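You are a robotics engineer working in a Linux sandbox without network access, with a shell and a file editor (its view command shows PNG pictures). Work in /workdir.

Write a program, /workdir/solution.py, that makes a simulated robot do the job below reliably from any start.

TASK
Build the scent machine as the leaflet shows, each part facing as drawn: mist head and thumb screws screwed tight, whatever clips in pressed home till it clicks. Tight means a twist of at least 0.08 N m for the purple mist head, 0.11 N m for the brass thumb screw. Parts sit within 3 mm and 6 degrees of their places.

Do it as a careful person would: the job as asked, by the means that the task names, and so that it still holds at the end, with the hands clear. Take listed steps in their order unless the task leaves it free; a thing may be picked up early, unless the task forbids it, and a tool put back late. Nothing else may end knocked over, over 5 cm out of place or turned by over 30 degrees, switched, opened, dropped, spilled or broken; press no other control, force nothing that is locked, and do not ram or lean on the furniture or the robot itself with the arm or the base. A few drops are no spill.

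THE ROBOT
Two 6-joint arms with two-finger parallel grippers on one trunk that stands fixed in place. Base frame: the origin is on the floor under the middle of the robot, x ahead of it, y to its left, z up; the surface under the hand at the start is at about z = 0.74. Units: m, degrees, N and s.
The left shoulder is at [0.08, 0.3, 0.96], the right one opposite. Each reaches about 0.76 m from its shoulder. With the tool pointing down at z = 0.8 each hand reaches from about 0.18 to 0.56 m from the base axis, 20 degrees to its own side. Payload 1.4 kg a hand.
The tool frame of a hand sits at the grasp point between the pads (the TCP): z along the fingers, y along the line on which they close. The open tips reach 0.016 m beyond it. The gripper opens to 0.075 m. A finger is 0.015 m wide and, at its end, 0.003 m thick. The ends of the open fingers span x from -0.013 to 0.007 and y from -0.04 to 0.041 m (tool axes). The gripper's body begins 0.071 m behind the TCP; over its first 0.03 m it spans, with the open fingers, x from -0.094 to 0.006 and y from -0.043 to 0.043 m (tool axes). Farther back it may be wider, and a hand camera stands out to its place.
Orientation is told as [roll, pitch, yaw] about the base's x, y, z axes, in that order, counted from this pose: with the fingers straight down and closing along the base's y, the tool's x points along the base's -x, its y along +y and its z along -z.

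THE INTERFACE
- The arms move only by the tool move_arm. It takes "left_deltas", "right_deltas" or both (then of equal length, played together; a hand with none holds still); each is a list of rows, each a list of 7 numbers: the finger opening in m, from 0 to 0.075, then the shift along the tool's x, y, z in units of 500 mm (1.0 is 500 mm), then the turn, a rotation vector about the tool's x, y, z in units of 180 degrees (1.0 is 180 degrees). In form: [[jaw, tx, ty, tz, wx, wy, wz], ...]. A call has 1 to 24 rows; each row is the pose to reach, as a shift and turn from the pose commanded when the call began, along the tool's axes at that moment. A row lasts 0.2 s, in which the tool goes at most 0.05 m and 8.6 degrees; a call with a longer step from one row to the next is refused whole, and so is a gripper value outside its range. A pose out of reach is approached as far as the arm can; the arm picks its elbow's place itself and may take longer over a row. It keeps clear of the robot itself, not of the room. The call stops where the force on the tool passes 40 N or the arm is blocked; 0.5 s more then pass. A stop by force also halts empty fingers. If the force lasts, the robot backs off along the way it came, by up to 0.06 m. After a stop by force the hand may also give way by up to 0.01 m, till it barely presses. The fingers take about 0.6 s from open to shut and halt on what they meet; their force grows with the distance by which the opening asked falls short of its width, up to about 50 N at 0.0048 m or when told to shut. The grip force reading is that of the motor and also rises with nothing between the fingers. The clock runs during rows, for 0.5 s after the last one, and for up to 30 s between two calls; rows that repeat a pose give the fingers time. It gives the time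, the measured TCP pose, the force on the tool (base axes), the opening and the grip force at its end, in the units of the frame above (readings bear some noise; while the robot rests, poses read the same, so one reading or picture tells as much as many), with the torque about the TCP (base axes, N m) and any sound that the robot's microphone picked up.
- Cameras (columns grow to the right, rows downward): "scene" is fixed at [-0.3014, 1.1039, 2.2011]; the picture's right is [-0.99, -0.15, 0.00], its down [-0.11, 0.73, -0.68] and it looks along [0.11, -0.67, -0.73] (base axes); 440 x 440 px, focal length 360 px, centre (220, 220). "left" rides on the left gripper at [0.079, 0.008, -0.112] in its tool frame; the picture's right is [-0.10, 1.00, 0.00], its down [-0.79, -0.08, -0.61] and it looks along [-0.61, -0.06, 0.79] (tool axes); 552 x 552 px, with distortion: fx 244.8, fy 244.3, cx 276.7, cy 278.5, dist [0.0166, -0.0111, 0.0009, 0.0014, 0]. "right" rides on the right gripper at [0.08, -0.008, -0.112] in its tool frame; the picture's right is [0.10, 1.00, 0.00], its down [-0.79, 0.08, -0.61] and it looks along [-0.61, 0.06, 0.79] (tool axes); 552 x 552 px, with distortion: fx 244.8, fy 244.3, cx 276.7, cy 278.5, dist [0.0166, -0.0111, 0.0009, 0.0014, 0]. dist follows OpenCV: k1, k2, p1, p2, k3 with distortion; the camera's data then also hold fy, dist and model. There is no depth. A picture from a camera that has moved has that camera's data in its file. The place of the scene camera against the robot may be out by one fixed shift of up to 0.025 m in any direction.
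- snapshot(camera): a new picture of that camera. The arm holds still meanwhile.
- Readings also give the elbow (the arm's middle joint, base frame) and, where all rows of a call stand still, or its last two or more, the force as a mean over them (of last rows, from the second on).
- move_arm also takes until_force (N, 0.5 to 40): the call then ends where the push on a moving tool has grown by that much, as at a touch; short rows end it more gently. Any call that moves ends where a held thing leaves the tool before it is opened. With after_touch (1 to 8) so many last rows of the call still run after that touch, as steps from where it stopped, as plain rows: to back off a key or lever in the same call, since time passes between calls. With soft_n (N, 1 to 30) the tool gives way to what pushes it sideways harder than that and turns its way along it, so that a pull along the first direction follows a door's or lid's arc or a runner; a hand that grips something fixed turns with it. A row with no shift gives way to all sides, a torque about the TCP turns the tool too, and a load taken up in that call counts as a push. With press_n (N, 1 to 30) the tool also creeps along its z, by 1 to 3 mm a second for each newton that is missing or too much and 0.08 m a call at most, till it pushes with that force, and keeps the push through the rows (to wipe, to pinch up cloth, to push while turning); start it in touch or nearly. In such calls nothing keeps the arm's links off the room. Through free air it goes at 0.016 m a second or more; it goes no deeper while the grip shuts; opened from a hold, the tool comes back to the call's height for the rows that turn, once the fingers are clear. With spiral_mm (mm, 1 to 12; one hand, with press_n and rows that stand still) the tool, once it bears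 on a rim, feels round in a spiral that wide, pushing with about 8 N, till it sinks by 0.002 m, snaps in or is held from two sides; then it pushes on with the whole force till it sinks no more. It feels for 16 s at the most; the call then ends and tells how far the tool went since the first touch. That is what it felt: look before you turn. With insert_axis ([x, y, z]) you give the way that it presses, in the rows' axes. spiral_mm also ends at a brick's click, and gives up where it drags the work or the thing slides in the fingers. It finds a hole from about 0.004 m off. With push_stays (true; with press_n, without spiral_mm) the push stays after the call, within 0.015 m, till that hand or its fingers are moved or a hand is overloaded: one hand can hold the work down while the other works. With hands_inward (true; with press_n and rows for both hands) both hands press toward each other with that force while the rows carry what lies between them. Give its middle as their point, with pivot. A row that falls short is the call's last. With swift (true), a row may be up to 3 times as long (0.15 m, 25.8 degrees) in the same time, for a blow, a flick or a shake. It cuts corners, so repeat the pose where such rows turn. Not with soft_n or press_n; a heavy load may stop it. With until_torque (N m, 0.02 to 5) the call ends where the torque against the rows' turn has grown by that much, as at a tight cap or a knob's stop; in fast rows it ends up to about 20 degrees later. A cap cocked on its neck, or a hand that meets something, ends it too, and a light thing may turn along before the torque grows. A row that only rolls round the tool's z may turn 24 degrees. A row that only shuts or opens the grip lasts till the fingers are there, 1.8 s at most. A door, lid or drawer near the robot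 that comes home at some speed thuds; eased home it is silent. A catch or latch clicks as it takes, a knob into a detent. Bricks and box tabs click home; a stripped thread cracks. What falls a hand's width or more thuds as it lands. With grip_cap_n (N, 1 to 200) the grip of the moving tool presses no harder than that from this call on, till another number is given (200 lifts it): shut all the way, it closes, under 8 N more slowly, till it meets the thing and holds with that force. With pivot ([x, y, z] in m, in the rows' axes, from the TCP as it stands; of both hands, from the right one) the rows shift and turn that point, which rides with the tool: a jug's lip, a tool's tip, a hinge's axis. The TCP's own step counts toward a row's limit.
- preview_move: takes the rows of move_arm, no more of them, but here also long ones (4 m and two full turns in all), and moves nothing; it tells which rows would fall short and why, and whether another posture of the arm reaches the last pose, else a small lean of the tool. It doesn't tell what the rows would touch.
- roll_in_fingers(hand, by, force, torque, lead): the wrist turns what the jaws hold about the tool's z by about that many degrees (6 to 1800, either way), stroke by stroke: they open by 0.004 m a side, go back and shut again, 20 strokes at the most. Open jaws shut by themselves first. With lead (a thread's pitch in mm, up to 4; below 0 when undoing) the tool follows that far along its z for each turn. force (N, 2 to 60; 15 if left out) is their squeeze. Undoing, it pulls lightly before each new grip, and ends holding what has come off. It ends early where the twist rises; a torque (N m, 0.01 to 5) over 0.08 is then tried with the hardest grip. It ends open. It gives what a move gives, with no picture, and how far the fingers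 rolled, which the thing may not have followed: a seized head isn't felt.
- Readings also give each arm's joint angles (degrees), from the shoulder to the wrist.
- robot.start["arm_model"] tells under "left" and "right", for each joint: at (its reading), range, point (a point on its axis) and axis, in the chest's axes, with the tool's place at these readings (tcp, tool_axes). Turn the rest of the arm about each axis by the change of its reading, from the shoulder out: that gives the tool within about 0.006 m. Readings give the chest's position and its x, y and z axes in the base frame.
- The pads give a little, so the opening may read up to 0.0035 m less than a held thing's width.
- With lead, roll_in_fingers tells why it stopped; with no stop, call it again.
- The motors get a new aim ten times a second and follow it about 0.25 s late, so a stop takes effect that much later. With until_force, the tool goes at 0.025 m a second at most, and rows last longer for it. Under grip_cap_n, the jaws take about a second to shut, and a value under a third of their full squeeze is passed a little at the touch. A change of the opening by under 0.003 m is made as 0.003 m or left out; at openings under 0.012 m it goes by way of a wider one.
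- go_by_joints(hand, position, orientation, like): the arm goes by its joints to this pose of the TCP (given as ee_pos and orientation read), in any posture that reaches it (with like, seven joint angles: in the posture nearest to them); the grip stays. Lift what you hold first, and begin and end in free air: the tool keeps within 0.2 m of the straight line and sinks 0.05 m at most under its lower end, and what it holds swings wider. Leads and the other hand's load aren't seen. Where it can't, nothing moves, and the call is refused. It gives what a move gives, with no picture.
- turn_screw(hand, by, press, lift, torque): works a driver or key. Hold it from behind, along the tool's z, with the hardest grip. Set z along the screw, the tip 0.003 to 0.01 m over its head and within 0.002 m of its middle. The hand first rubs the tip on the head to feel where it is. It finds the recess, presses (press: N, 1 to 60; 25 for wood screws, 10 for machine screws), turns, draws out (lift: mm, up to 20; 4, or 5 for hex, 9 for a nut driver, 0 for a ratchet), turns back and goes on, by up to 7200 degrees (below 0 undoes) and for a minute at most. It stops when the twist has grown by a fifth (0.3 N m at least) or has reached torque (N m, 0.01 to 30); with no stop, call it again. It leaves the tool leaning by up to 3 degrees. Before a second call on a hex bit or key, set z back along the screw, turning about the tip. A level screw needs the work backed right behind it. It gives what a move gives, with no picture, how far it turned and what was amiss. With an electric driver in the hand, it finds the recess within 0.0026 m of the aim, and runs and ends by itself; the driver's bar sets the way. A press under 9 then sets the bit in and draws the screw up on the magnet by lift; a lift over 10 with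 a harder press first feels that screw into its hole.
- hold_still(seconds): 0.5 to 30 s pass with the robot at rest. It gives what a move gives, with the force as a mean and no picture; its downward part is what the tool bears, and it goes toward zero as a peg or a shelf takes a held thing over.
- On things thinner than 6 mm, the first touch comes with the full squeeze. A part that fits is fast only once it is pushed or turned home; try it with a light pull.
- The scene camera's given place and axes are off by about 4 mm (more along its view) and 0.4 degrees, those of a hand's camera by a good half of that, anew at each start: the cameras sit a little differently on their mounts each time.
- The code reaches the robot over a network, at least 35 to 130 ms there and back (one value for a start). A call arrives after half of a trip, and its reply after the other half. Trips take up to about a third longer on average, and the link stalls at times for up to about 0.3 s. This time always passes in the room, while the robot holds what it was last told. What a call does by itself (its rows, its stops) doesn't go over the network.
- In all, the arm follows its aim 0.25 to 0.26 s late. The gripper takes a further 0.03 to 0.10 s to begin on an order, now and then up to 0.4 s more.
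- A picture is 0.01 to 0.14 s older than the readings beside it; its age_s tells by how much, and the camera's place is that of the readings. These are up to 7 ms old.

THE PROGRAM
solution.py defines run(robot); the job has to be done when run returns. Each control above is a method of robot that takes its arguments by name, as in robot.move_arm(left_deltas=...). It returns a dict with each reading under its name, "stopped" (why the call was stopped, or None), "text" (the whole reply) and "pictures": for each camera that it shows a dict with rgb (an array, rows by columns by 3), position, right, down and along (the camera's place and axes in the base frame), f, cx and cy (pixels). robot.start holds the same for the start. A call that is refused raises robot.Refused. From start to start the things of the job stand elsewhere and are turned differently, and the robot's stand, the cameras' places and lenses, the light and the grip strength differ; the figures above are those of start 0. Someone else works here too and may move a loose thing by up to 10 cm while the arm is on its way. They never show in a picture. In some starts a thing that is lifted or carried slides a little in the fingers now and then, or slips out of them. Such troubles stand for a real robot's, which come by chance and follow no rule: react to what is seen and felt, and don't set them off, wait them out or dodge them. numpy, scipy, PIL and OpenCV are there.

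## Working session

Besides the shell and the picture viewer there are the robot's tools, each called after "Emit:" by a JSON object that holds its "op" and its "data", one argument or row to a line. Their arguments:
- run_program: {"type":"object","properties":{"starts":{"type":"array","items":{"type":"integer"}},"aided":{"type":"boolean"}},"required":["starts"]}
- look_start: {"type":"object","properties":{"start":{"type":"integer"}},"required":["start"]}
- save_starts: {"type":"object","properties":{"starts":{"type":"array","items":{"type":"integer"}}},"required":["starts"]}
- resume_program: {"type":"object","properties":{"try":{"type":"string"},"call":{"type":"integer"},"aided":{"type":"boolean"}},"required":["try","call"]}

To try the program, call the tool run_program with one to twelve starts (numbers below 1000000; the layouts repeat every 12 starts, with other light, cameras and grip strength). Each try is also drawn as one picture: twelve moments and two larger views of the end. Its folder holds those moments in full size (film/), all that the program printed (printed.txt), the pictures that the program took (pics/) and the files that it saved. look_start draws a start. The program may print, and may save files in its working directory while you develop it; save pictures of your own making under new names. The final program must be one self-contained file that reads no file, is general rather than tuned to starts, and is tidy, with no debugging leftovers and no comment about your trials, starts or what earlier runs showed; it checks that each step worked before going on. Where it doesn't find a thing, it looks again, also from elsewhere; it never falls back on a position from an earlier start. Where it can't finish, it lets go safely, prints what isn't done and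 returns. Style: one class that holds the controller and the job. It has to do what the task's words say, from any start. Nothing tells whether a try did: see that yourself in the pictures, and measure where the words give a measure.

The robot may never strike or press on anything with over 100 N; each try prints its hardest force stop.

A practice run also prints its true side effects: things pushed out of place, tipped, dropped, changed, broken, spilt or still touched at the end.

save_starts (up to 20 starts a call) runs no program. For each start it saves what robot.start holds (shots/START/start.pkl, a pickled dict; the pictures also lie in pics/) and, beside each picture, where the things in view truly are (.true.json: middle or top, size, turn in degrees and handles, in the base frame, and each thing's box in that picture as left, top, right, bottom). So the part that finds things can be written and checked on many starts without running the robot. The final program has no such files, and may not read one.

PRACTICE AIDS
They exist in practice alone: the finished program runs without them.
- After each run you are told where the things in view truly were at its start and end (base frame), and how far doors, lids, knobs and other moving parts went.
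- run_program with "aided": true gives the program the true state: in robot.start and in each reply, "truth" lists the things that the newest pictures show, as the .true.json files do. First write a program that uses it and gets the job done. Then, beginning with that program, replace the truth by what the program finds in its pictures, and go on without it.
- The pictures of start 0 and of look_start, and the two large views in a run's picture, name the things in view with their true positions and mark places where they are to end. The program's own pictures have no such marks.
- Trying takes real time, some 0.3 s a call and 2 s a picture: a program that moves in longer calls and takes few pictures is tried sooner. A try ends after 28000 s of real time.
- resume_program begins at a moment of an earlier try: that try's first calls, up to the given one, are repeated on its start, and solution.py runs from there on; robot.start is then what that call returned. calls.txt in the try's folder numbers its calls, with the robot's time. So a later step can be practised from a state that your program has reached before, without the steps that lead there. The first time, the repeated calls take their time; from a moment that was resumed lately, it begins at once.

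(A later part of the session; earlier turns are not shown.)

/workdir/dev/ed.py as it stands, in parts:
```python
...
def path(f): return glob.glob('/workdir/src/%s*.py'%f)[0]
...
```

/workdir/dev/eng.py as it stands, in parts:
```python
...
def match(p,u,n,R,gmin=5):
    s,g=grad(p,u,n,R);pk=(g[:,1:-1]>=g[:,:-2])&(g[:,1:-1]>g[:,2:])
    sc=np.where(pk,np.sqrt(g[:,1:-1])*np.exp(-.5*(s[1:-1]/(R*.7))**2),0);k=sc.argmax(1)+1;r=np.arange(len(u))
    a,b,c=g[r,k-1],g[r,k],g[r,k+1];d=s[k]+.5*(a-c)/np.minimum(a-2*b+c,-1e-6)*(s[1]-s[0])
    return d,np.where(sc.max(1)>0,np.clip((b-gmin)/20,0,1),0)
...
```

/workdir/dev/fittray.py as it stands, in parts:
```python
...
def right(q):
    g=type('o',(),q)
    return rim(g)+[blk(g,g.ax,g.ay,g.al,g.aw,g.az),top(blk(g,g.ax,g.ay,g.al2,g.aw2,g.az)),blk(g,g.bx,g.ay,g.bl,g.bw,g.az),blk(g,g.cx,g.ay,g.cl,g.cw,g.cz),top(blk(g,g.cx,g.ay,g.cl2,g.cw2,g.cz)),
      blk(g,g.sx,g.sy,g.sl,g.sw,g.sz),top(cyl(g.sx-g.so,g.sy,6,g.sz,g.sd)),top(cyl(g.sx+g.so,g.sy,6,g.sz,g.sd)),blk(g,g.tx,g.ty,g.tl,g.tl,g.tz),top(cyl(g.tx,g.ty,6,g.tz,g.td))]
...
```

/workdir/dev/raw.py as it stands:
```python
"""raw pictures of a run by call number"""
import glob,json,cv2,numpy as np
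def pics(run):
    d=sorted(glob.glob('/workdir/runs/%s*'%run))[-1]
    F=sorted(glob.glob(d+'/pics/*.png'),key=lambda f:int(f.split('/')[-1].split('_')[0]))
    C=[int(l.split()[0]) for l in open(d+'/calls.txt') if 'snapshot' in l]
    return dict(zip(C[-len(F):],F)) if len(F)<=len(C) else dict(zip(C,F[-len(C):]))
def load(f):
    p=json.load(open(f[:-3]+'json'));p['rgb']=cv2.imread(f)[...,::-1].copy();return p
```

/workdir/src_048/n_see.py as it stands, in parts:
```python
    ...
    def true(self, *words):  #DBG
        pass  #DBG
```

View /workdir/pics/m.png

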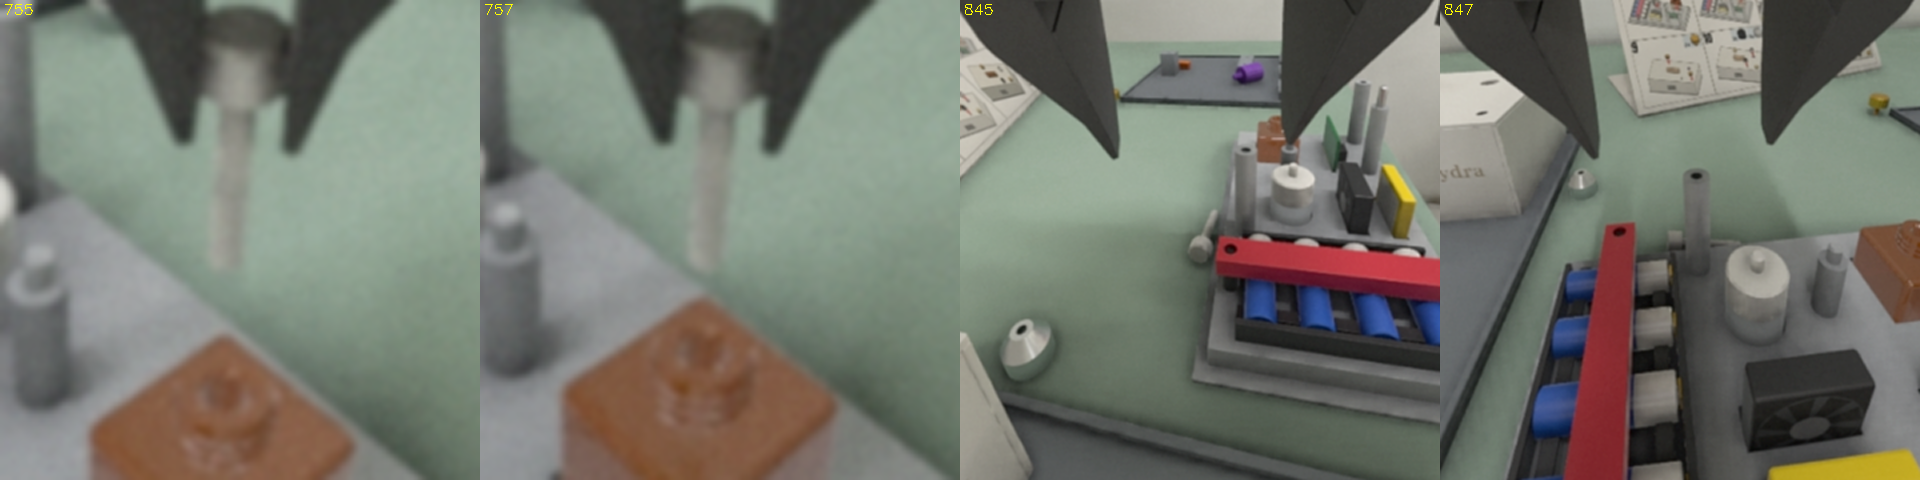

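```bash
cd /workdir; python3 - <<'EOF'
import glob,cv2,numpy as np,re,sys
sys.path.insert(0,'dev')
import raw
ims=[]
for r in ['047_start60','047_start61','047_start63','047_start64','047_start65','047_start67','048_start71','048_start72','048_start73','048_start80','046_start57','046_start58']:
    L=open('runs/%s/log.txt'%r).read();L=L[L.index('STEP 10'):]
    ns=[int(re.findall(r'snap #(\d+)',L[:m.start()])[-1]) for m in re.finditer('held tube',L)]
    P=raw.pics(r)
    for n in (ns[0],ns[2]):
        im=cv2.imread(P[n])[::-1,::-1]
        im=cv2.getRectSubPix(np.ascontiguousarray(im),(50,100),(276,325))
        im=cv2.resize((np.clip(im/255*1.3,0,1)**.8*255).astype('u1'),(160,320),interpolation=cv2.INTER_CUBIC);cv2.putText(im,r[-2:],(3,14),0,.5,(0,255,255),1);ims.append(im)
cv2.imwrite('pics/m.png',np.vstack([np.hstack(ims[i:i+12]) for i in (0,12)]))
EOF
```

```text
(no output)
```

View /workdir/pics/m.png

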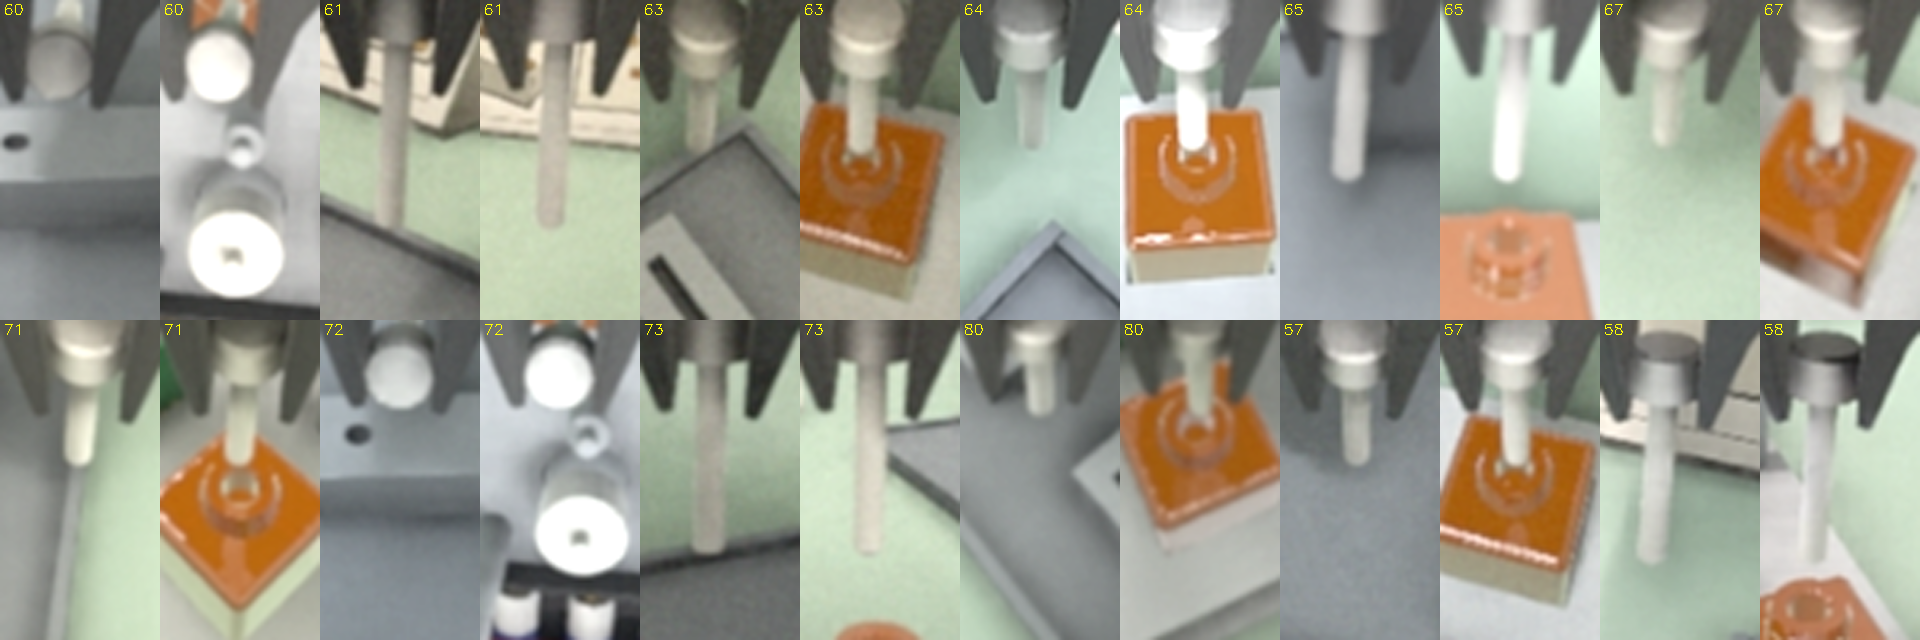

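```bash
cd /workdir; python3 - <<'EOF'
import glob,cv2,numpy as np,re,sys
ims=[]
for r in ['047_start61','047_start63','047_start64','047_start65','048_start73','046_start58']:
    L=open('runs/%s/log.txt'%r).read();L=L[L.index('STEP 10'):]
    ns=[int(re.findall(r'snap #(\d+)',L[:m.start()])[-1]) for m in re.finditer('held tube',L)]
    F=sorted(glob.glob('runs/%s/c/*'%r));e=[f for f in F if 'examine' in f and int(f.split('/')[-1][:4])<ns[0]][-1]
    ims.append(np.vstack([cv2.imread(f) for f in (e,'runs/%s/c/%04d_held.png'%(r,ns[0]),[f for f in F if 'held' in f and int(f.split('/')[-1][:4])>ns[0]][1])]))
cv2.imwrite('pics/m.png',np.hstack(ims))
EOF
python3 - <<'EOF'
import json,glob
for f in glob.glob('/workdir/shots/*/pics/*right.true.json')[:40]:
    for t in json.load(open(f)):
        if 'tube' in t['name']:print(t['size'],t['centre'],t.get('tilt'));break
EOF
```

```text
Traceback (most recent call last):
  File "<stdin>", line 4, in <module>
TypeError: string indices must be integers, not 'str'
```

View /workdir/pics/m.png

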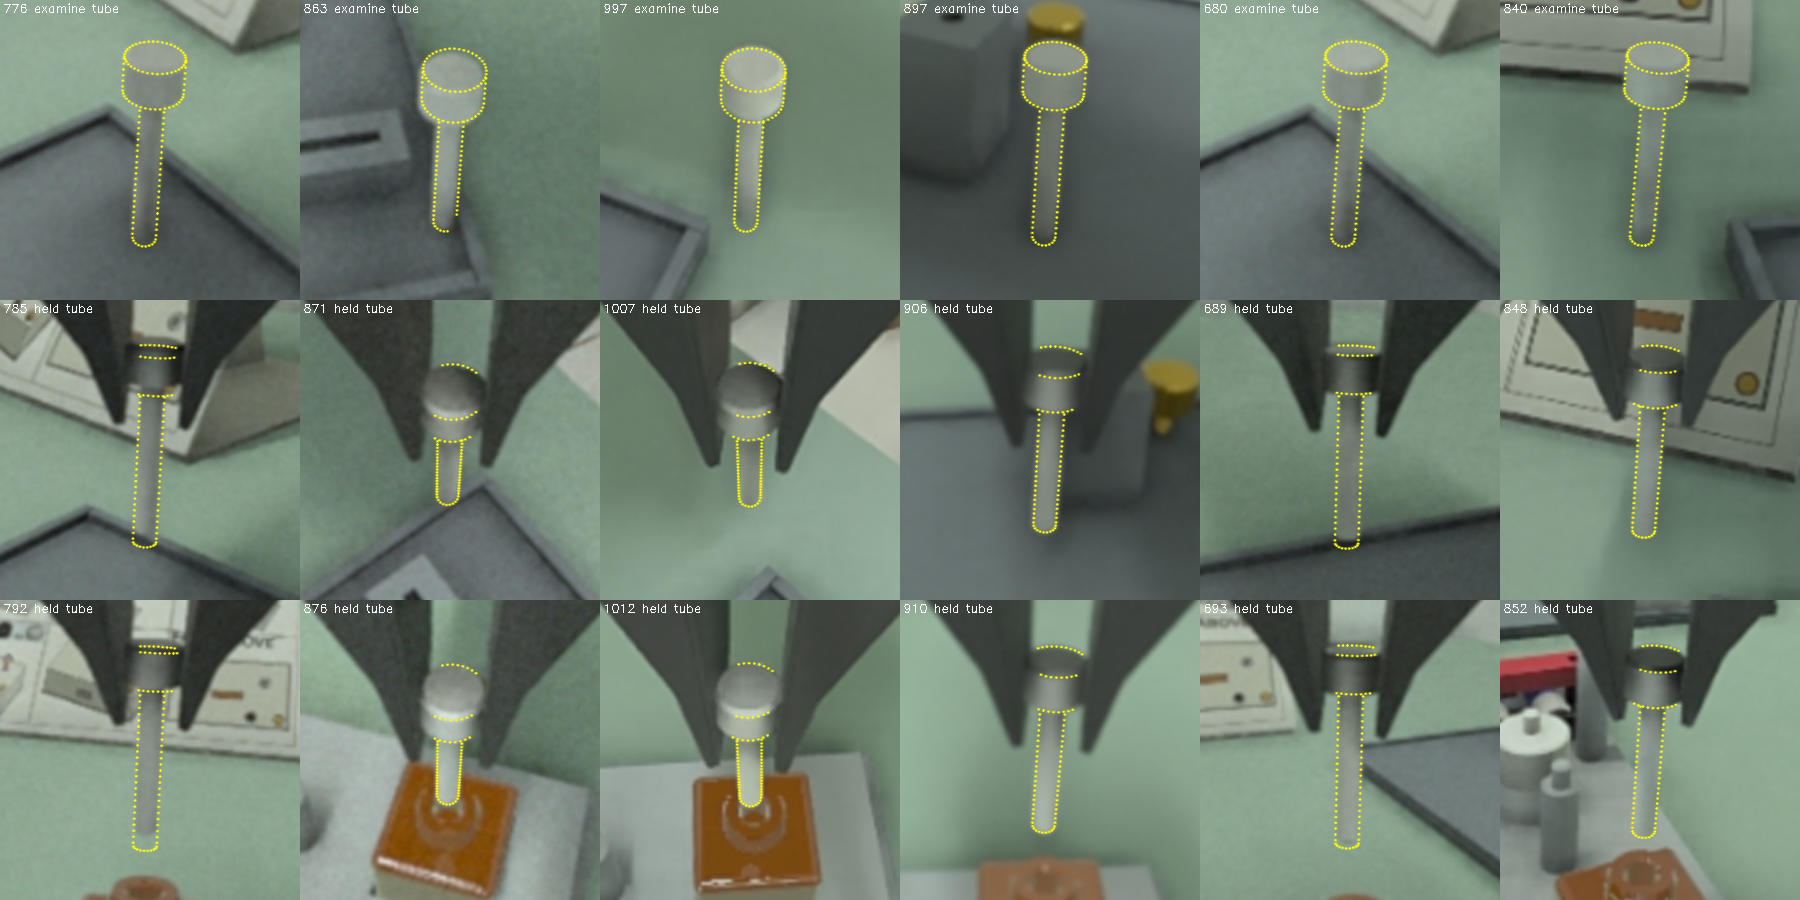

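```bash
cd /workdir; cat > dev/rot.py <<'EOF'
import glob,re,sys,collections
import numpy as np
R=collections.defaultdict(list)
for d in sorted(sum((glob.glob('/workdir/runs/%s_start*'%r) for r in sys.argv[1:]),[])):
    last=None;slid=0
    for l in open(d+'/log.txt'):
        if l.startswith('  before'):last=None;slid=0;first=True
        m=re.match(r'  held (.*?) (\d\.\d+) (\d\.\d+) \[(.*?)\](?: slid (\S+) (\S+) \[(.*?)\])?',l)
        if m:
            last=m.group(1),np.array(m.group(4).split(),float)
            if m.group(5) and float(m.group(5))>max(float(m.group(2))+.14,.55) and float(m.group(6))>float(m.group(3))+.04:slid=float(m.group(7).split()[4])
        m=re.match(r'  TRUE\(ch\) (.*?) \[(.*?)\] yaw (\S+) tilt (\S+)',l)
        if m and last and m.group(1)==last[0] and first:
            R[last[0]].append((last[1][4],slid,float(m.group(4)),d[-2:]));first=False
for k,v in R.items():
    print(k,len(v),'median tilt',np.median([x[2] for x in v]),' '.join('%s:%.1f%s>%.0f'%(n,a,'(s%.0f)'%s if s else '',t) for a,s,t,n in v if abs(a)>2 or s or t>3))
EOF
python3 dev/rot.py 046 047 048; sed -n 1,118p src/c_vision.py
```

```text
cell 95 median tilt 65.0 54:2.9>14 54:0.8>9 54:-2.0>139 54:0.1>13 55:0.2>30 55:-0.3>43 55:-0.7>8 55:-0.9>178 56:-1.6>162 56:-0.5>161 56:-0.7>99 57:-2.1>13 57:-1.2>51 57:0.0>130 57:0.2>122 58:0.8>18 58:-2.7>50 58:3.1>76 58:-1.8>148 58:-0.1>81 59:1.5>66 59:-0.3>83 59:0.1>28 59:3.0>163 60:0.3(s-19)>165 60:-1.7>16 60:0.1>114 61:-1.4>23 61:-1.2>88 61:-0.6>68 61:0.5>48 62:0.3>8 62:0.3>132 62:0.6>6 62:0.3>115 63:-1.1>11 63:-1.4>30 63:0.6>29 63:1.1>70 64:-1.0>14 64:1.5>79 64:0.2(s2)>65 64:-1.4>44 64:0.6>78 64:-0.3>77 65:1.4(s-0)>7 65:-0.1>46 65:-2.9>138 65:1.0>17 66:-1.4>20 66:1.6>6 66:-0.2>8 66:-2.3>115 67:0.0>13 67:1.6>41 67:-0.8>171 67:-2.4>14 68:0.2>5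 68:-0.4>79 68:0.6>130 68:2.5>100 69:-0.9>16 69:-1.3(s2)>85 69:-3.0>14 69:0.7>131 70:0.4>9 70:-1.7(s-0)>69 70:0.1>81 70:0.8>141 71:-0.7>73 71:-1.4>40 71:-0.1>68 71:0.9>41 72:-0.8>29 72:1.8>160 72:-3.5>104 73:-1.2>4 73:-1.8>66 73:-1.4>68 73:-5.8>29 74:0.7>9 74:2.3>136 74:1.7>138 74:-0.5>121 78:-0.4>39 78:-2.1>4 78:0.6>126 80:0.8>7 80:0.4>131 80:-0.0>118 80:-0.3>105
card 24 median tilt 0.0 73:-0.3(s7)>0
strap 38 median tilt 6.5 55:-2.5>178 57:0.2>6 58:-2.4>5 60:0.7>179 61:0.9(s-1)>6 62:-0.6>179 62:0.5>178 62:0.1>179 62:1.0>179 62:0.2>179 62:0.6>179 62:0.4>178 62:0.3>180 62:0.5>179 62:0.5>179 62:0.2>179 62:0.6>180 62:-0.1>179 62:0.8>179 63:0.6>6 65:-1.0(s1)>5 69:-1.7>12 70:-0.0>7 72:-1.1(s-1)>3 80:-4.0(s12)>12
filter 21 median tilt 1.0 56:-3.2>3 67:-2.1>1 70:-1.5(s0)>2 72:-3.4>1 73:-2.7>1
fan 22 median tilt 1.0 59:1.1>90 60:2.7>1 64:3.4>178 65:-3.0>4 69:1.3>178 70:1.5(s13)>15 72:1.2(s1)>2
bottle 21 median tilt 3.0 57:2.2>4 63:2.0>4 64:0.1(s6)>3 65:-0.8(s3)>3 72:2.3(s1)>5 73:1.5>5 74:-0.0(s-0)>2
pump 19 median tilt 1.0 54:2.2>1 57:2.2>1 60:3.0>2 72:2.9>2 80:-2.2>1
tube 20 median tilt 1.0 60:-4.5>4 61:6.5>5 65:2.9>2 73:2.1>1 74:5.2>6 78:6.0>6
bridge 19 median tilt 1.0 63:-3.1(s37)>33 65:-2.7>1 67:-2.1>2 72:-2.3>1
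mist head 24 median tilt 1.5 56:-2.1>1 58:2.2>1 63:3.7>4 67:-0.2(s0)>3 67:-0.3(s-2)>1 67:0.1(s0)>2 71:4.0>5 72:3.5>3 73:3.1>4 74:-4.0>3
cover 18 median tilt 0.5 
screw 35 median tilt 2.0 54:-2.0>4 56:-0.8>5 58:2.3>1 59:5.3>9 60:-1.3>4 60:7.4>0 61:6.3>7 61:8.3>0 63:6.5>7 65:2.7>1 65:-0.5(s-1)>3 67:-1.7>4 72:-0.5>4 72:6.3>0 73:3.0>1 73:5.1>8 74:-0.8(s-18)>20 80:7.4>6
wheel 18 median tilt 5.0 54:-1.9>7 59:6.1>7 61:6.8>8 63:4.8>6 63:4.3>6 65:4.9>4 67:-2.5>178 71:-0.4(s7)>7 71:-0.4>179 71:-0.1(s-8)>11 74:3.1>4
nozzle 26 median tilt 89.0 61:1.1(s-2)>1 64:-5.2>174 64:0.1>178 64:0.8>179 64:1.0>179 64:0.7>178 64:1.4>179 64:1.3>177 64:1.3>179 64:0.3>179 64:0.6>179 64:-0.3(s2)>178 64:0.5>179 64:0.3>180 65:4.2>3 72:0.8>4 73:2.3>3 74:-0.2(s1)>1
# ---------------------------------------------------------------- seeing

EDGE_NOISE = 0.6  # pixels, for one of many neighbouring edge samples


def project(view, points):
    """Pixels and depths of points in a view."""
    local = (points - view.T[:3, 3]) @ view.T[:3, :3]
    depth = np.maximum(local[..., 2], 1.0)
    return local[..., :2] / depth[..., None] * view.focal + view.centre, depth


def pixel_index(image, pixels):
    rows, columns = image.shape
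    return (np.clip(pixels[..., 1] + 0.5, 0, rows - 1).astype("i4") * columns
            + np.clip(pixels[..., 0] + 0.5, 0, columns - 1).astype("i4"))


def pick_pixels(image, pixels):
    """The values of an image at the nearest pixels, taken from its border beyond it."""
    return image.take(pixel_index(image, pixels))


def in_sight(view, points, things):
    """Which points are inside the picture and hidden neither by the gripper nor by these things."""
    clear = pick_pixels(view.free, project(view, points)[0]) > 0
    eye = view.T[:3, 3]
    for thing in (*things, *view.screens):
        i = np.flatnonzero(clear)
        rays, middle = points[i] - eye, thing.T[:3, 3] - eye
        distance = norm(rays, axis=1)
        rays /= distance[:, None]
        near = middle @ middle - (rays @ middle) ** 2 < thing.shape.radius ** 2
        if near.any():
            run = cast(thing.shape, apply(inv(thing.T), eye[None])[0], rays[near] @ thing.T[:3, :3])[0]
            clear[i[near]] = run > distance[near] - 3
    return clear


def visible_edges(view, shape, T, others):
    """The edge samples of a solid that a view shows, and which way is outward at its outline."""
    eye = apply(inv(T), view.T[None, :3, 3])[0]
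    rays = shape.points - eye
    facing = np.einsum("ijk,ik->ij", shape.normals, rays) < 0
    i = np.flatnonzero((facing[:, 0] != facing[:, 1]) | facing[:, 0] & shape.sharp)
    i = i[in_sight(view, apply(T, shape.points[i]), others)]
    i = i[cast(shape, eye, unit(rays[i]))[0] > norm(rays[i], axis=1) - 1]
    return i, facing[i, 0] != facing[i, 1]


def match_edges(view, pixels, normals, reach):
    """How far along its normal each sample finds an edge in the picture, and how clear that is."""
    steps = np.arange(-reach - 1, reach + 1.1, 0.5)
    across = normals[:, None, ::-1] * [0.8, -0.8]
    lines = pixels[:, None] + steps[:, None] * normals[:, None]
    profile = sum(cv2.remap(view.image, (lines + k * across).astype("f4"), None, cv2.INTER_CUBIC) / 192
                  for k in (-1, 0, 1))
    change = norm(profile[:, 2:] - profile[:, :-2], axis=2)
    peaks = (change[:, 1:-1] >= change[:, :-2]) & (change[:, 1:-1] > change[:, 2:])
    merit = peaks * np.sqrt(change[:, 1:-1]) * np.exp(-(steps[2:-2] / reach) ** 2)
    best = merit.argmax(1)
    a, b, c = (change[np.arange(len(best)), best + k] for k in range(3))
    offset = steps[best + 2] + 0.25 * (a - c) / np.minimum(a - 2 * b + c, -1e-6)
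    return offset, (merit.max(1) > 0) * np.clip((b - 4) / 12, 0, 1)


def edge_terms(view, shape, T, samples, pivot, reach, shift=0.0):
    """For edge samples: how a nudge about the pivot moves them in the picture, and where they should be."""
    i, outline = samples
    points, R = apply(T, shape.points[i]), T[:3, :3]
    pixels, depth = project(view, points)
    rays = points - view.T[:3, 3]
    sideways = unit(np.cross(rays, shape.tangents[i] @ R.T))
    sideways *= np.where((sideways * (shape.normals[i].sum(1) @ R.T)).sum(1) < 0, -1, 1)[:, None]
    flat = (sideways @ view.T[:3, :3])[:, :2]
    rate = sideways * (view.focal[0] / depth / (norm(flat, axis=1) + 1e-6))[:, None]
    offset, clarity = match_edges(view, pixels + shift, unit(flat), reach)
    size = shape.lengths[i] * view.focal[0] / depth * norm(np.cross(unit(rays), shape.tangents[i] @ R.T), axis=1)
    rates = np.c_[rate, np.radians(np.cross(points - pivot, rate)), outline, unit(flat)]
    return rates, offset, clarity, np.minimum(size / 2, 1)


def fit_edges(pairs, T, cov, reaches=(3, 2, 2, 1.5, 1.5), prior=None, slack=0.01):
    """Moves the pose T till the edges fixed to it match the pictures.

    pairs holds (view, solid, its pose in T, things that may hide it). The pose is drawn toward
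    prior (T if none) with the covariance cov. One more unknown takes up the blur that makes
    outlines seem wider or narrower, and each pair may slide in its picture by about slack pixels.
    Gives the pose, its covariance, the share of the edges that were found, and their number.
    """
    prior, slides = T if prior is None else prior, np.zeros((len(pairs), 2))
    stiffness = np.diag(np.r_[np.zeros(6), 1 / 0.2 ** 2, np.full(slides.size, 1 / slack ** 2)])
    stiffness[:6, :6] = inv(cov)
    result = SimpleNamespace(T=T, cov=cov, support=0.0, count=0.0, information=np.zeros((6, 6)))
    for k, reach in enumerate(reaches):
        if k % 3 == 0:
            seen = [visible_edges(view, shape, T @ place, others) for view, shape, place, others in pairs]
        terms = []
        for n, (view, shape, place, _) in enumerate(pairs):
            if len(seen[n][0]):
                rates, *rest = edge_terms(view, shape, T @ place, seen[n], T[:3, 3], reach, slides[n])
                terms.append([np.c_[rates[:, :7], np.kron(np.eye(len(pairs))[n], rates[:, 7:])], *rest])
        if not terms:
            return result
        J, offset, clarity, size = map(np.concatenate, zip(*terms))
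        pull, step = stiffness @ np.r_[step_between(T, prior), 0, -slides.ravel()], np.zeros(len(stiffness))
        for scale in (reach / 2, reach / 3, reach / 4):
            weight = clarity * size / (1 + ((offset - J @ step) / scale) ** 2) / EDGE_NOISE ** 2
            H = J.T @ (J * weight[:, None]) + stiffness
            step = np.linalg.solve(H, J.T @ (weight * offset) + pull)
        T, slides = nudged(T, step[:6]), slides + step[7:].reshape(-1, 2)
    found = np.sqrt(clarity) * (np.abs(offset - J @ step) < 0.8)
    result.T, result.cov, result.count = T, inv(H)[:6, :6], size.sum()
    result.support = (found * size).sum() / (size.sum() + 5)
    result.information = inv(result.cov) - stiffness[:6, :6]
    return result
```

```bash
cd /workdir; cat > dev/slid.py <<'EOF'
import glob,re,sys
import numpy as np
for d in sorted(sum((glob.glob('/workdir/runs/%s_start*'%r) for r in sys.argv[1:]),[])):
    pend=None;n=0;touched=0
    for l in open(d+'/log.txt'):
        m=re.match(r'#(\d+)|  snap #(\d+)',l)
        if m:n=int(m.group(1) or m.group(2))
        if l.startswith('  before'):
            touched=0
            if pend:print(pend);pend=None
        if l.startswith('  lift'):touched=1
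        m=re.match(r'  held (.*?) (\d\.\d+) (\d\.\d+) \[(.*?)\] slid (\S+) (\S+) \[(.*?)\]',l)
        if m and float(m.group(5))>max(float(m.group(2))+.14,.55) and float(m.group(6))>float(m.group(3))+.04:
            if pend:print(pend)
            pend='%s #%d %s%s %s>%s %s'%(d[-11:].replace('_start','/'),n,'T '*touched,m.group(1),m.group(2),m.group(5),np.round(np.array(m.group(7).split(),float))[[0,1,2,4]].astype(int));k=m.group(1)
        m=re.match(r'  TRUE\(ch\) (.*?) \[(.*?)\] yaw (\S+) tilt (\S+)',l)
        if m and pend and m.group(1)==k and (k!='screw' or float(m.group(2).split()[2])>82):print(pend,'TRUE',np.round(np.array(m.group(2).split(),float)).astype(int),m.group(4));pend=None
EOF
python3 dev/slid.py 046 047 048
```

```text
047/60 #207 cell 0.64>1.34 [  2   0   8 -19] TRUE [-74  39  38] 165.0
047/61 #392 card 0.62>0.90 [-3  0  1 -2]
047/61 #406 card 0.86>1.02 [-2  1 -1 -4]
047/61 #468 strap 0.96>1.20 [ 3  1  0 -1] TRUE [-74  -1  47] 6.0
047/61 #633 T fan 0.68>0.84 [ -5   1   3 -11] TRUE [-10 -25  38] 5.0
047/61 #663 T fan 0.75>0.98 [-4  1  4 -1] TRUE [ -7 -24  45] 1.0
047/61 #2058 nozzle 0.27>0.76 [-9  0 -1 -2] TRUE [ 67  25 103] 1.0
047/62 #397 card 0.72>1.15 [-4  0  2 -1]
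047/63 #918 bridge 0.83>1.19 [ 5  0  6 37] TRUE [ 8 18 76] 33.0
047/64 #387 cell 0.81>1.36 [ 6  0 -4  2] TRUE [-74  37  41] 65.0
047/64 #721 card 0.72>1.00 [-3  0  7 -1]
047/64 #927 bottle 0.64>1.02 [-4  0 -1 -5]
047/64 #934 bottle 1.09>1.29 [-1  0  0  6] TRUE [71 23 45] 3.0
047/64 #1502 screw 0.48>0.97 [-4  0 -1 -4]
047/64 #1849 nozzle 0.66>0.86 [ 6  1  3 -5]
047/64 #3614 nozzle 0.32>0.62 [2 0 1 2] TRUE [67 26 98] 178.0
047/65 #186 cell 0.87>1.30 [-2  0 -1  0] TRUE [-75 -37  42] 7.0
047/65 #473 card 0.97>1.17 [0 0 2 1]
047/65 #553 strap 1.01>1.25 [2 0 2 1] TRUE [-74  -2  48] 5.0
047/65 #690 bottle 0.68>1.27 [-2  0 -1  3] TRUE [74 26 47] 3.0
047/65 #1360 screw 0.29>0.98 [-3  0 -2 -1] TRUE [ 98 -49  97] 3.0
047/67 #1144 mist head 0.75>1.10 [1 0 3 0] TRUE [69 28 98] 3.0
047/67 #1245 mist head 1.03>1.25 [ 2  0 -6 -2] TRUE [69 27 87] 1.0
047/67 #1659 mist head 0.77>1.05 [1 1 2 0] TRUE [68 22 95] 2.0
047/68 #352 card 1.02>1.26 [-2  0  0  1]
048/69 #226 cell 0.82>1.20 [-2  0 -1  2] TRUE [-73  37  41] 85.0
048/69 #564 card 0.40>1.16 [ 5  0  4 20]
048/70 #226 cell 0.47>1.17 [3 0 0 0] TRUE [-74  37  42] 69.0
048/70 #551 T strap 1.27>1.43 [-1  0  3 -3] TRUE [-75   1  49] 1.0
048/70 #652 filter 1.01>1.20 [ 4  0 -1  0] TRUE [ -8 -47  39] 2.0
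048/70 #693 fan 0.68>0.86 [ 5 -1  0 13] TRUE [-13 -22  45] 15.0
048/71 #1372 wheel 1.09>1.25 [0 0 0 7] TRUE [ 42 -47 100] 7.0
048/71 #1650 wheel 1.03>1.33 [ 1  1  2 -8] TRUE [ 44 -49  92] 11.0
048/72 #429 strap 1.15>1.31 [-1  0  5 -1] TRUE [-74  -1  47] 3.0
048/72 #533 fan 0.63>0.86 [ 5 -2  3  1] TRUE [-13 -25  46] 2.0
048/72 #564 T fan 0.72>0.88 [ 1  1  2 16]
048/72 #569 T fan 0.50>0.73 [ -7   1  -2 -13] TRUE [ -8 -23  43] 1.0
048/72 #616 bottle 0.75>1.06 [1 0 0 1] TRUE [69 25 43] 5.0
048/73 #396 card 0.49>0.83 [-5  0  2 -5]
048/73 #413 card 0.81>1.06 [-2  0  0 -6]
048/73 #434 card 0.99>1.30 [0 0 4 7] TRUE [ 66 -24  40] 0.0
048/74 #394 card 0.98>1.32 [-1  0 -1  0]
048/74 #690 bottle 0.85>1.28 [-3  0 -2  0] TRUE [70 27 46] 2.0
048/74 #786 tube 0.39>0.58 [ 1  0  1 11]
048/74 #1441 screw 0.69>1.01 [ -1   0   0 -18] TRUE [-34  48  91] 20.0
048/74 #1950 nozzle 0.40>0.67 [2 0 0 1] TRUE [ 69  23 104] 1.0
048/78 #436 card 0.72>1.25 [-5  0  1  0]
048/80 #467 strap 0.64>0.87 [11  0  9 12] TRUE [-75 -15  53] 12.0
048/80 #493 T strap 0.95>1.10 [4 0 3 6] TRUE [-77 -15  52] 4.0
048/80 #517 T strap 0.60>1.24 [ 13   1 -10   9] TRUE [-74   1  47] 0.0
048/80 #583 filter 0.88>1.26 [-2 -1 -1 -9]
048/80 #1045 mist head 0.98>1.16 [-2  0 -4  9]
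```

```bash
cd /workdir; python3 dev/lg.py 048_start69 365 670 'settled|anchor|register|bear|vote|spot|rose' | cut -c1-170; python3 dev/lg.py 048_start69 365 560 . 
```

```text
366 touched [ 0.4 0.9 1.4 0.1 -0.2 -0.0]
#367 t629 r {n8} F[-1.1, 0.3, 9.8] w0.0 g0 heard: snap
369 DONE 3 cell
369 CHECKPOINT s4 call 369 clock 631 real 674 cpu 123
369 STEP 4 card
373 examine card [(1.15, 0.77, ([-2.01, -1.39, 1.61, -0.19, 0.07, -0.62])), (1.13, 0.77, ([-2.25, -1.46, 1.91, -0.21, 0.05, -0.62]))]
373 plan card 21.9 bold right 2 38 [-5.0 7.2 -0. ] tilts 49.7 90.0 z 27.0 [inf, inf, inf, 24.8, 22.0]
375 before card 0.00 0.00 [0. 0. 0. 0. 0. 0.]
#382 t653 r {n2, grip_cap_n: 45} F[-1.7, 0.4, 4.6] w18.2 g51
382 TROUBLE the fingers shut to 18 mm on the card
390 examine card [(0.28, 0.28, ([0.09, 0.3 , 0.05, 1.79, 0.53, 1.96])), (0.56, 0.42, ([-24. , -10.14, 9.41, 49.95, 26.3 , 160.53]))]
404 examine card [(0.48, 0.48, ([-1.95, 4.82, -0.2 , -7.02, 4.12, 7.92])), (0.35, 0.21, ([ -12.61, -1.43, 9.05, -77.4 , -111.73, -36.68]))]
467 examine card [(0.26, 0.17, ([-0. , 0.6 , -0.1 , -1.19, 1.57, -5.44])), (0.31, 0.21, ([ -4.31, 7.68, 2.08, 104.11, -4.43, -95.67]))]
471 examine card [(0.94, 0.66, ([ 0.68, 1.53, 0.26, -2.8 , 3.59, -7.53])), (0.35, 0.21, ([ 1.07, -2.18, -9.94, -149.04, -73.54, 67.21]))]
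471 plan card inf bold left [] 50 [ 0. 1.5 -12. ] tilts 133.7 180.0 z 27.0 [inf, inf, inf, inf]
471 TROUBLE there is no way to take the card
479 examine card [(0.64, 0.51, ([ 0.69, 2.49, -0.07, 5.25, 0.91, 4.52])), (0.32, 0.2, ([ 6.12, -6.45, -10.41, -151.45, -33.76, 73.41]))]
483 examine card [(0.32, 0.33, ([ 0.89, 2.44, 0. , -0.76, -4.6 , -6. ])), (0.34, 0.18, ([ 6.45, -9.68, -17.95, -127.03, 44.95, 70.12]))]
487 examine card [(0.67, 0.6, ([ 1.88, 0.81, 0.55, 3.54, -6.7 , 2.06])), (0.45, 0.32, ([-17.54, 0.22, 8.04, -13.9 , -6.65, -40.59]))]
487 plan card 24.7 bold right None 38 [-27.0 0.4 0. ] tilts 41.5 90.0 z 27.0 [inf, inf, inf, 24.7, inf]
489 before card 0.50 0.41 [-0.82 -2.53 -0.28 2.28 -0.9 1.37]
#496 t863 r {n2, grip_cap_n: 45} F[0.3, 0.3, -0.6] w0.0 g38
496 TROUBLE the fingers shut to 0 mm on the card
504 examine card [(0.58, 0.56, ([-1.88, -7.34, -3.12, 2.42, -1.05, 0.55])), (1.05, 0.77, ([ 4.59, 17.69, -1.99, 40.71, -11.87, 85.44]))]
504 plan card 19.9 bold right 2 38 [-6.6 5.9 -0. ] tilts 48.7 90.0 z 27.0 [inf, inf, inf, 29.1, 19.9]
506 before card 0.00 0.00 [0. 0. 0. 0. 0. 0.]
#513 t887 r {n2, grip_cap_n: 45} F[1.9, 0.8, 5.2] w1.6 g50
513 behind (50.832301238002195, 6.834637116872811) [ -5.9 73.9 46.0 8.7 114.2 20.4] [-0.3 2.6 1.1 2.8 -0.3 -0.4 ]
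513 TROUBLE the right hand did not get through its move (None)
521 examine card [(0.44, 0.28, ([ 1.88, -5.23, -1.27, -7.36, -4.01, -2.43])), (0.92, 0.69, ([ 6.57, -18.99, -0.27, 0.76, 0.17, 21.98]))]
521 plan card 22.0 bold right 2 38 [25.3 5.9 -0. ] tilts 48.0 90.0 z 27.0 [inf, inf, inf, 29.3, 22.0]
523 before card 0.00 0.00 [0. 0. 0. 0. 0. 0.]
#530 t911 r {n2, grip_cap_n: 45} F[5.9, -0.3, 2.7] w36.2 g50
535 held card 0.00 0.00 [0. 0. 0. 0. 0. 0.] slid 0.00 0.00 [0. 0. 0. 0. 0. 0.]
535 TROUBLE the card is not in the fingers as it should be
539 put down 2.7 [ 570. -308. 15.]
550 examine card [(0.43, 0.21, ([-5.39, 3.01, -0.85, 5.07, 3.45, -2.58])), (1.08, 0.68, ([ -3.79, 11.37, -11.52, -14.61, 1.8 , -18.66]))]
550 plan card 10.8 bold right 2 38 [-9.5 8.9 -0. ] tilts 25.2 90.0 z 27.0 [inf, inf, inf, 20.8, 10.8]
552 before card 0.83 0.63 [-0.29 0.38 -0.71 -0.65 -1.67 -0.86]
#559 t952 r {n2, grip_cap_n: 45} F[-0.5, 0.2, 1.7] w36.5 g50
564 held card 0.40 0.27 [-0.14 -0.14 -0.44 -0.51 -0.36 -0.78] slid 1.16 0.83 [ 5.14 -0.4 3.5 4.62 20.06 -6.17]
564 handover 0.8 [520. -50. 150.] [ 0.2 0.6 -0.7] [ 0.3 -0.9 -0.2] 50
569 held card 1.10 0.82 [ 0.17 -0.14 -0.27 0.26 -0.06 -0.41]
571 before card 0.67 0.43 [-1.16 -0.33 -0.18 2.07 -0.99 -0.58]
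#575 t982 l {n2, grip_cap_n: 45} F[-0.2, 0.3, 0.4] w26.9 g50
575 TROUBLE the fingers shut to 27 mm on the card
583 put down 8.8 [ 570.3 -303.1 29.4]
598 examine card [(0.56, 0.37, ([-2.29, -0.27, -1.37, -0.7 , -3.56, 2.86])), (1.21, 0.77, ([ -0.54, -7.49, -6.08, -46.07, 0.16, -4.1 ]))]
598 plan card 12.5 bold right 2 38 [-5.8 11.7 -0. ] tilts 5.4 90.0 z 27.0 [inf, inf, inf, 21.2, 12.6]
601 before card 1.32 0.89 [ 0. 1.36 -0.63 -0.76 -0.26 0.07]
#605 t1034 r {n2, grip_cap_n: 45} F[-1.9, -0.3, 0.4] w9.0 g50
605 TROUBLE the fingers shut to 9 mm on the card
613 examine card [(0.31, 0.16, ([-13.36, -1.72, -1.36, -1.06, 4.67, 3.71])), (0.81, 0.48, ([-24.28, 2.19, 3.39, -12.18, 5.71, -8.14]))]
613 plan card 11.8 bold right 2 38 [-21.1 9.8 -0. ] tilts 19.4 90.0 z 27.0 [inf, inf, inf, 20.6, 11.8]
616 before card 0.56 0.34 [ 0.91 -2.63 0.46 0.14 -1. 9.57]
#620 t1061 r {n2, grip_cap_n: 45} F[-2.2, 0.0, -0.1] w36.8 g50
622 held card 0.24 0.24 [ 0.03 -0.76 0.33 0.21 -0.4 1.28]
622 TROUBLE the card is not in the fingers as it should be
626 put down 1.6 [ 570. -308. 15.]
640 examine card [(1.23, 0.81, ([ 5.99, -0.17, -2.44, 0.62, 14.47, -4.62])), (1.23, 0.81, ([ 6.32, -0.17, -2.99, 0.56, 14.46, -4.66]))]
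640 plan card 14.3 bold right 2 38 [-7.8 10.5 -0. ] tilts 15.6 90.0 z 27.0 [inf, inf, inf, 21.9, 14.3]
642 before card 1.23 0.82 [-0.19 0.63 0.31 0.3 -0.19 -0.01]
#646 t1101 r {n2, grip_cap_n: 45} F[0.8, -0.4, 2.0] w36.8 g50
648 held card 0.99 0.72 [ 0.94 -0.05 -1.33 -0.44 0.45 0.33]
648 handover 0.1 [520. 50. 150.] [ 0.3 0.9 -0.2] [ 0.0 -0.8 -0.4] 50
652 held card 1.05 0.94 [ 0.79 -0.01 -1.16 -0.43 0.77 0.25]
654 before card 0.98 0.63 [-0.1 -6.43 -2.5 0.78 0.38 -0.33]
#661 t1127 l {n2, grip_cap_n: 45} F[-1.4, -0.1, -0.9] w49.0 g50
666 held card 1.05 0.79 [-0.9 -0.07 1.3 -0.37 -2.7 0.2 ]
666 TROUBLE the card cannot be handed over as it is held
670 put down 9.0 [442.9 422.2 14.1]
```

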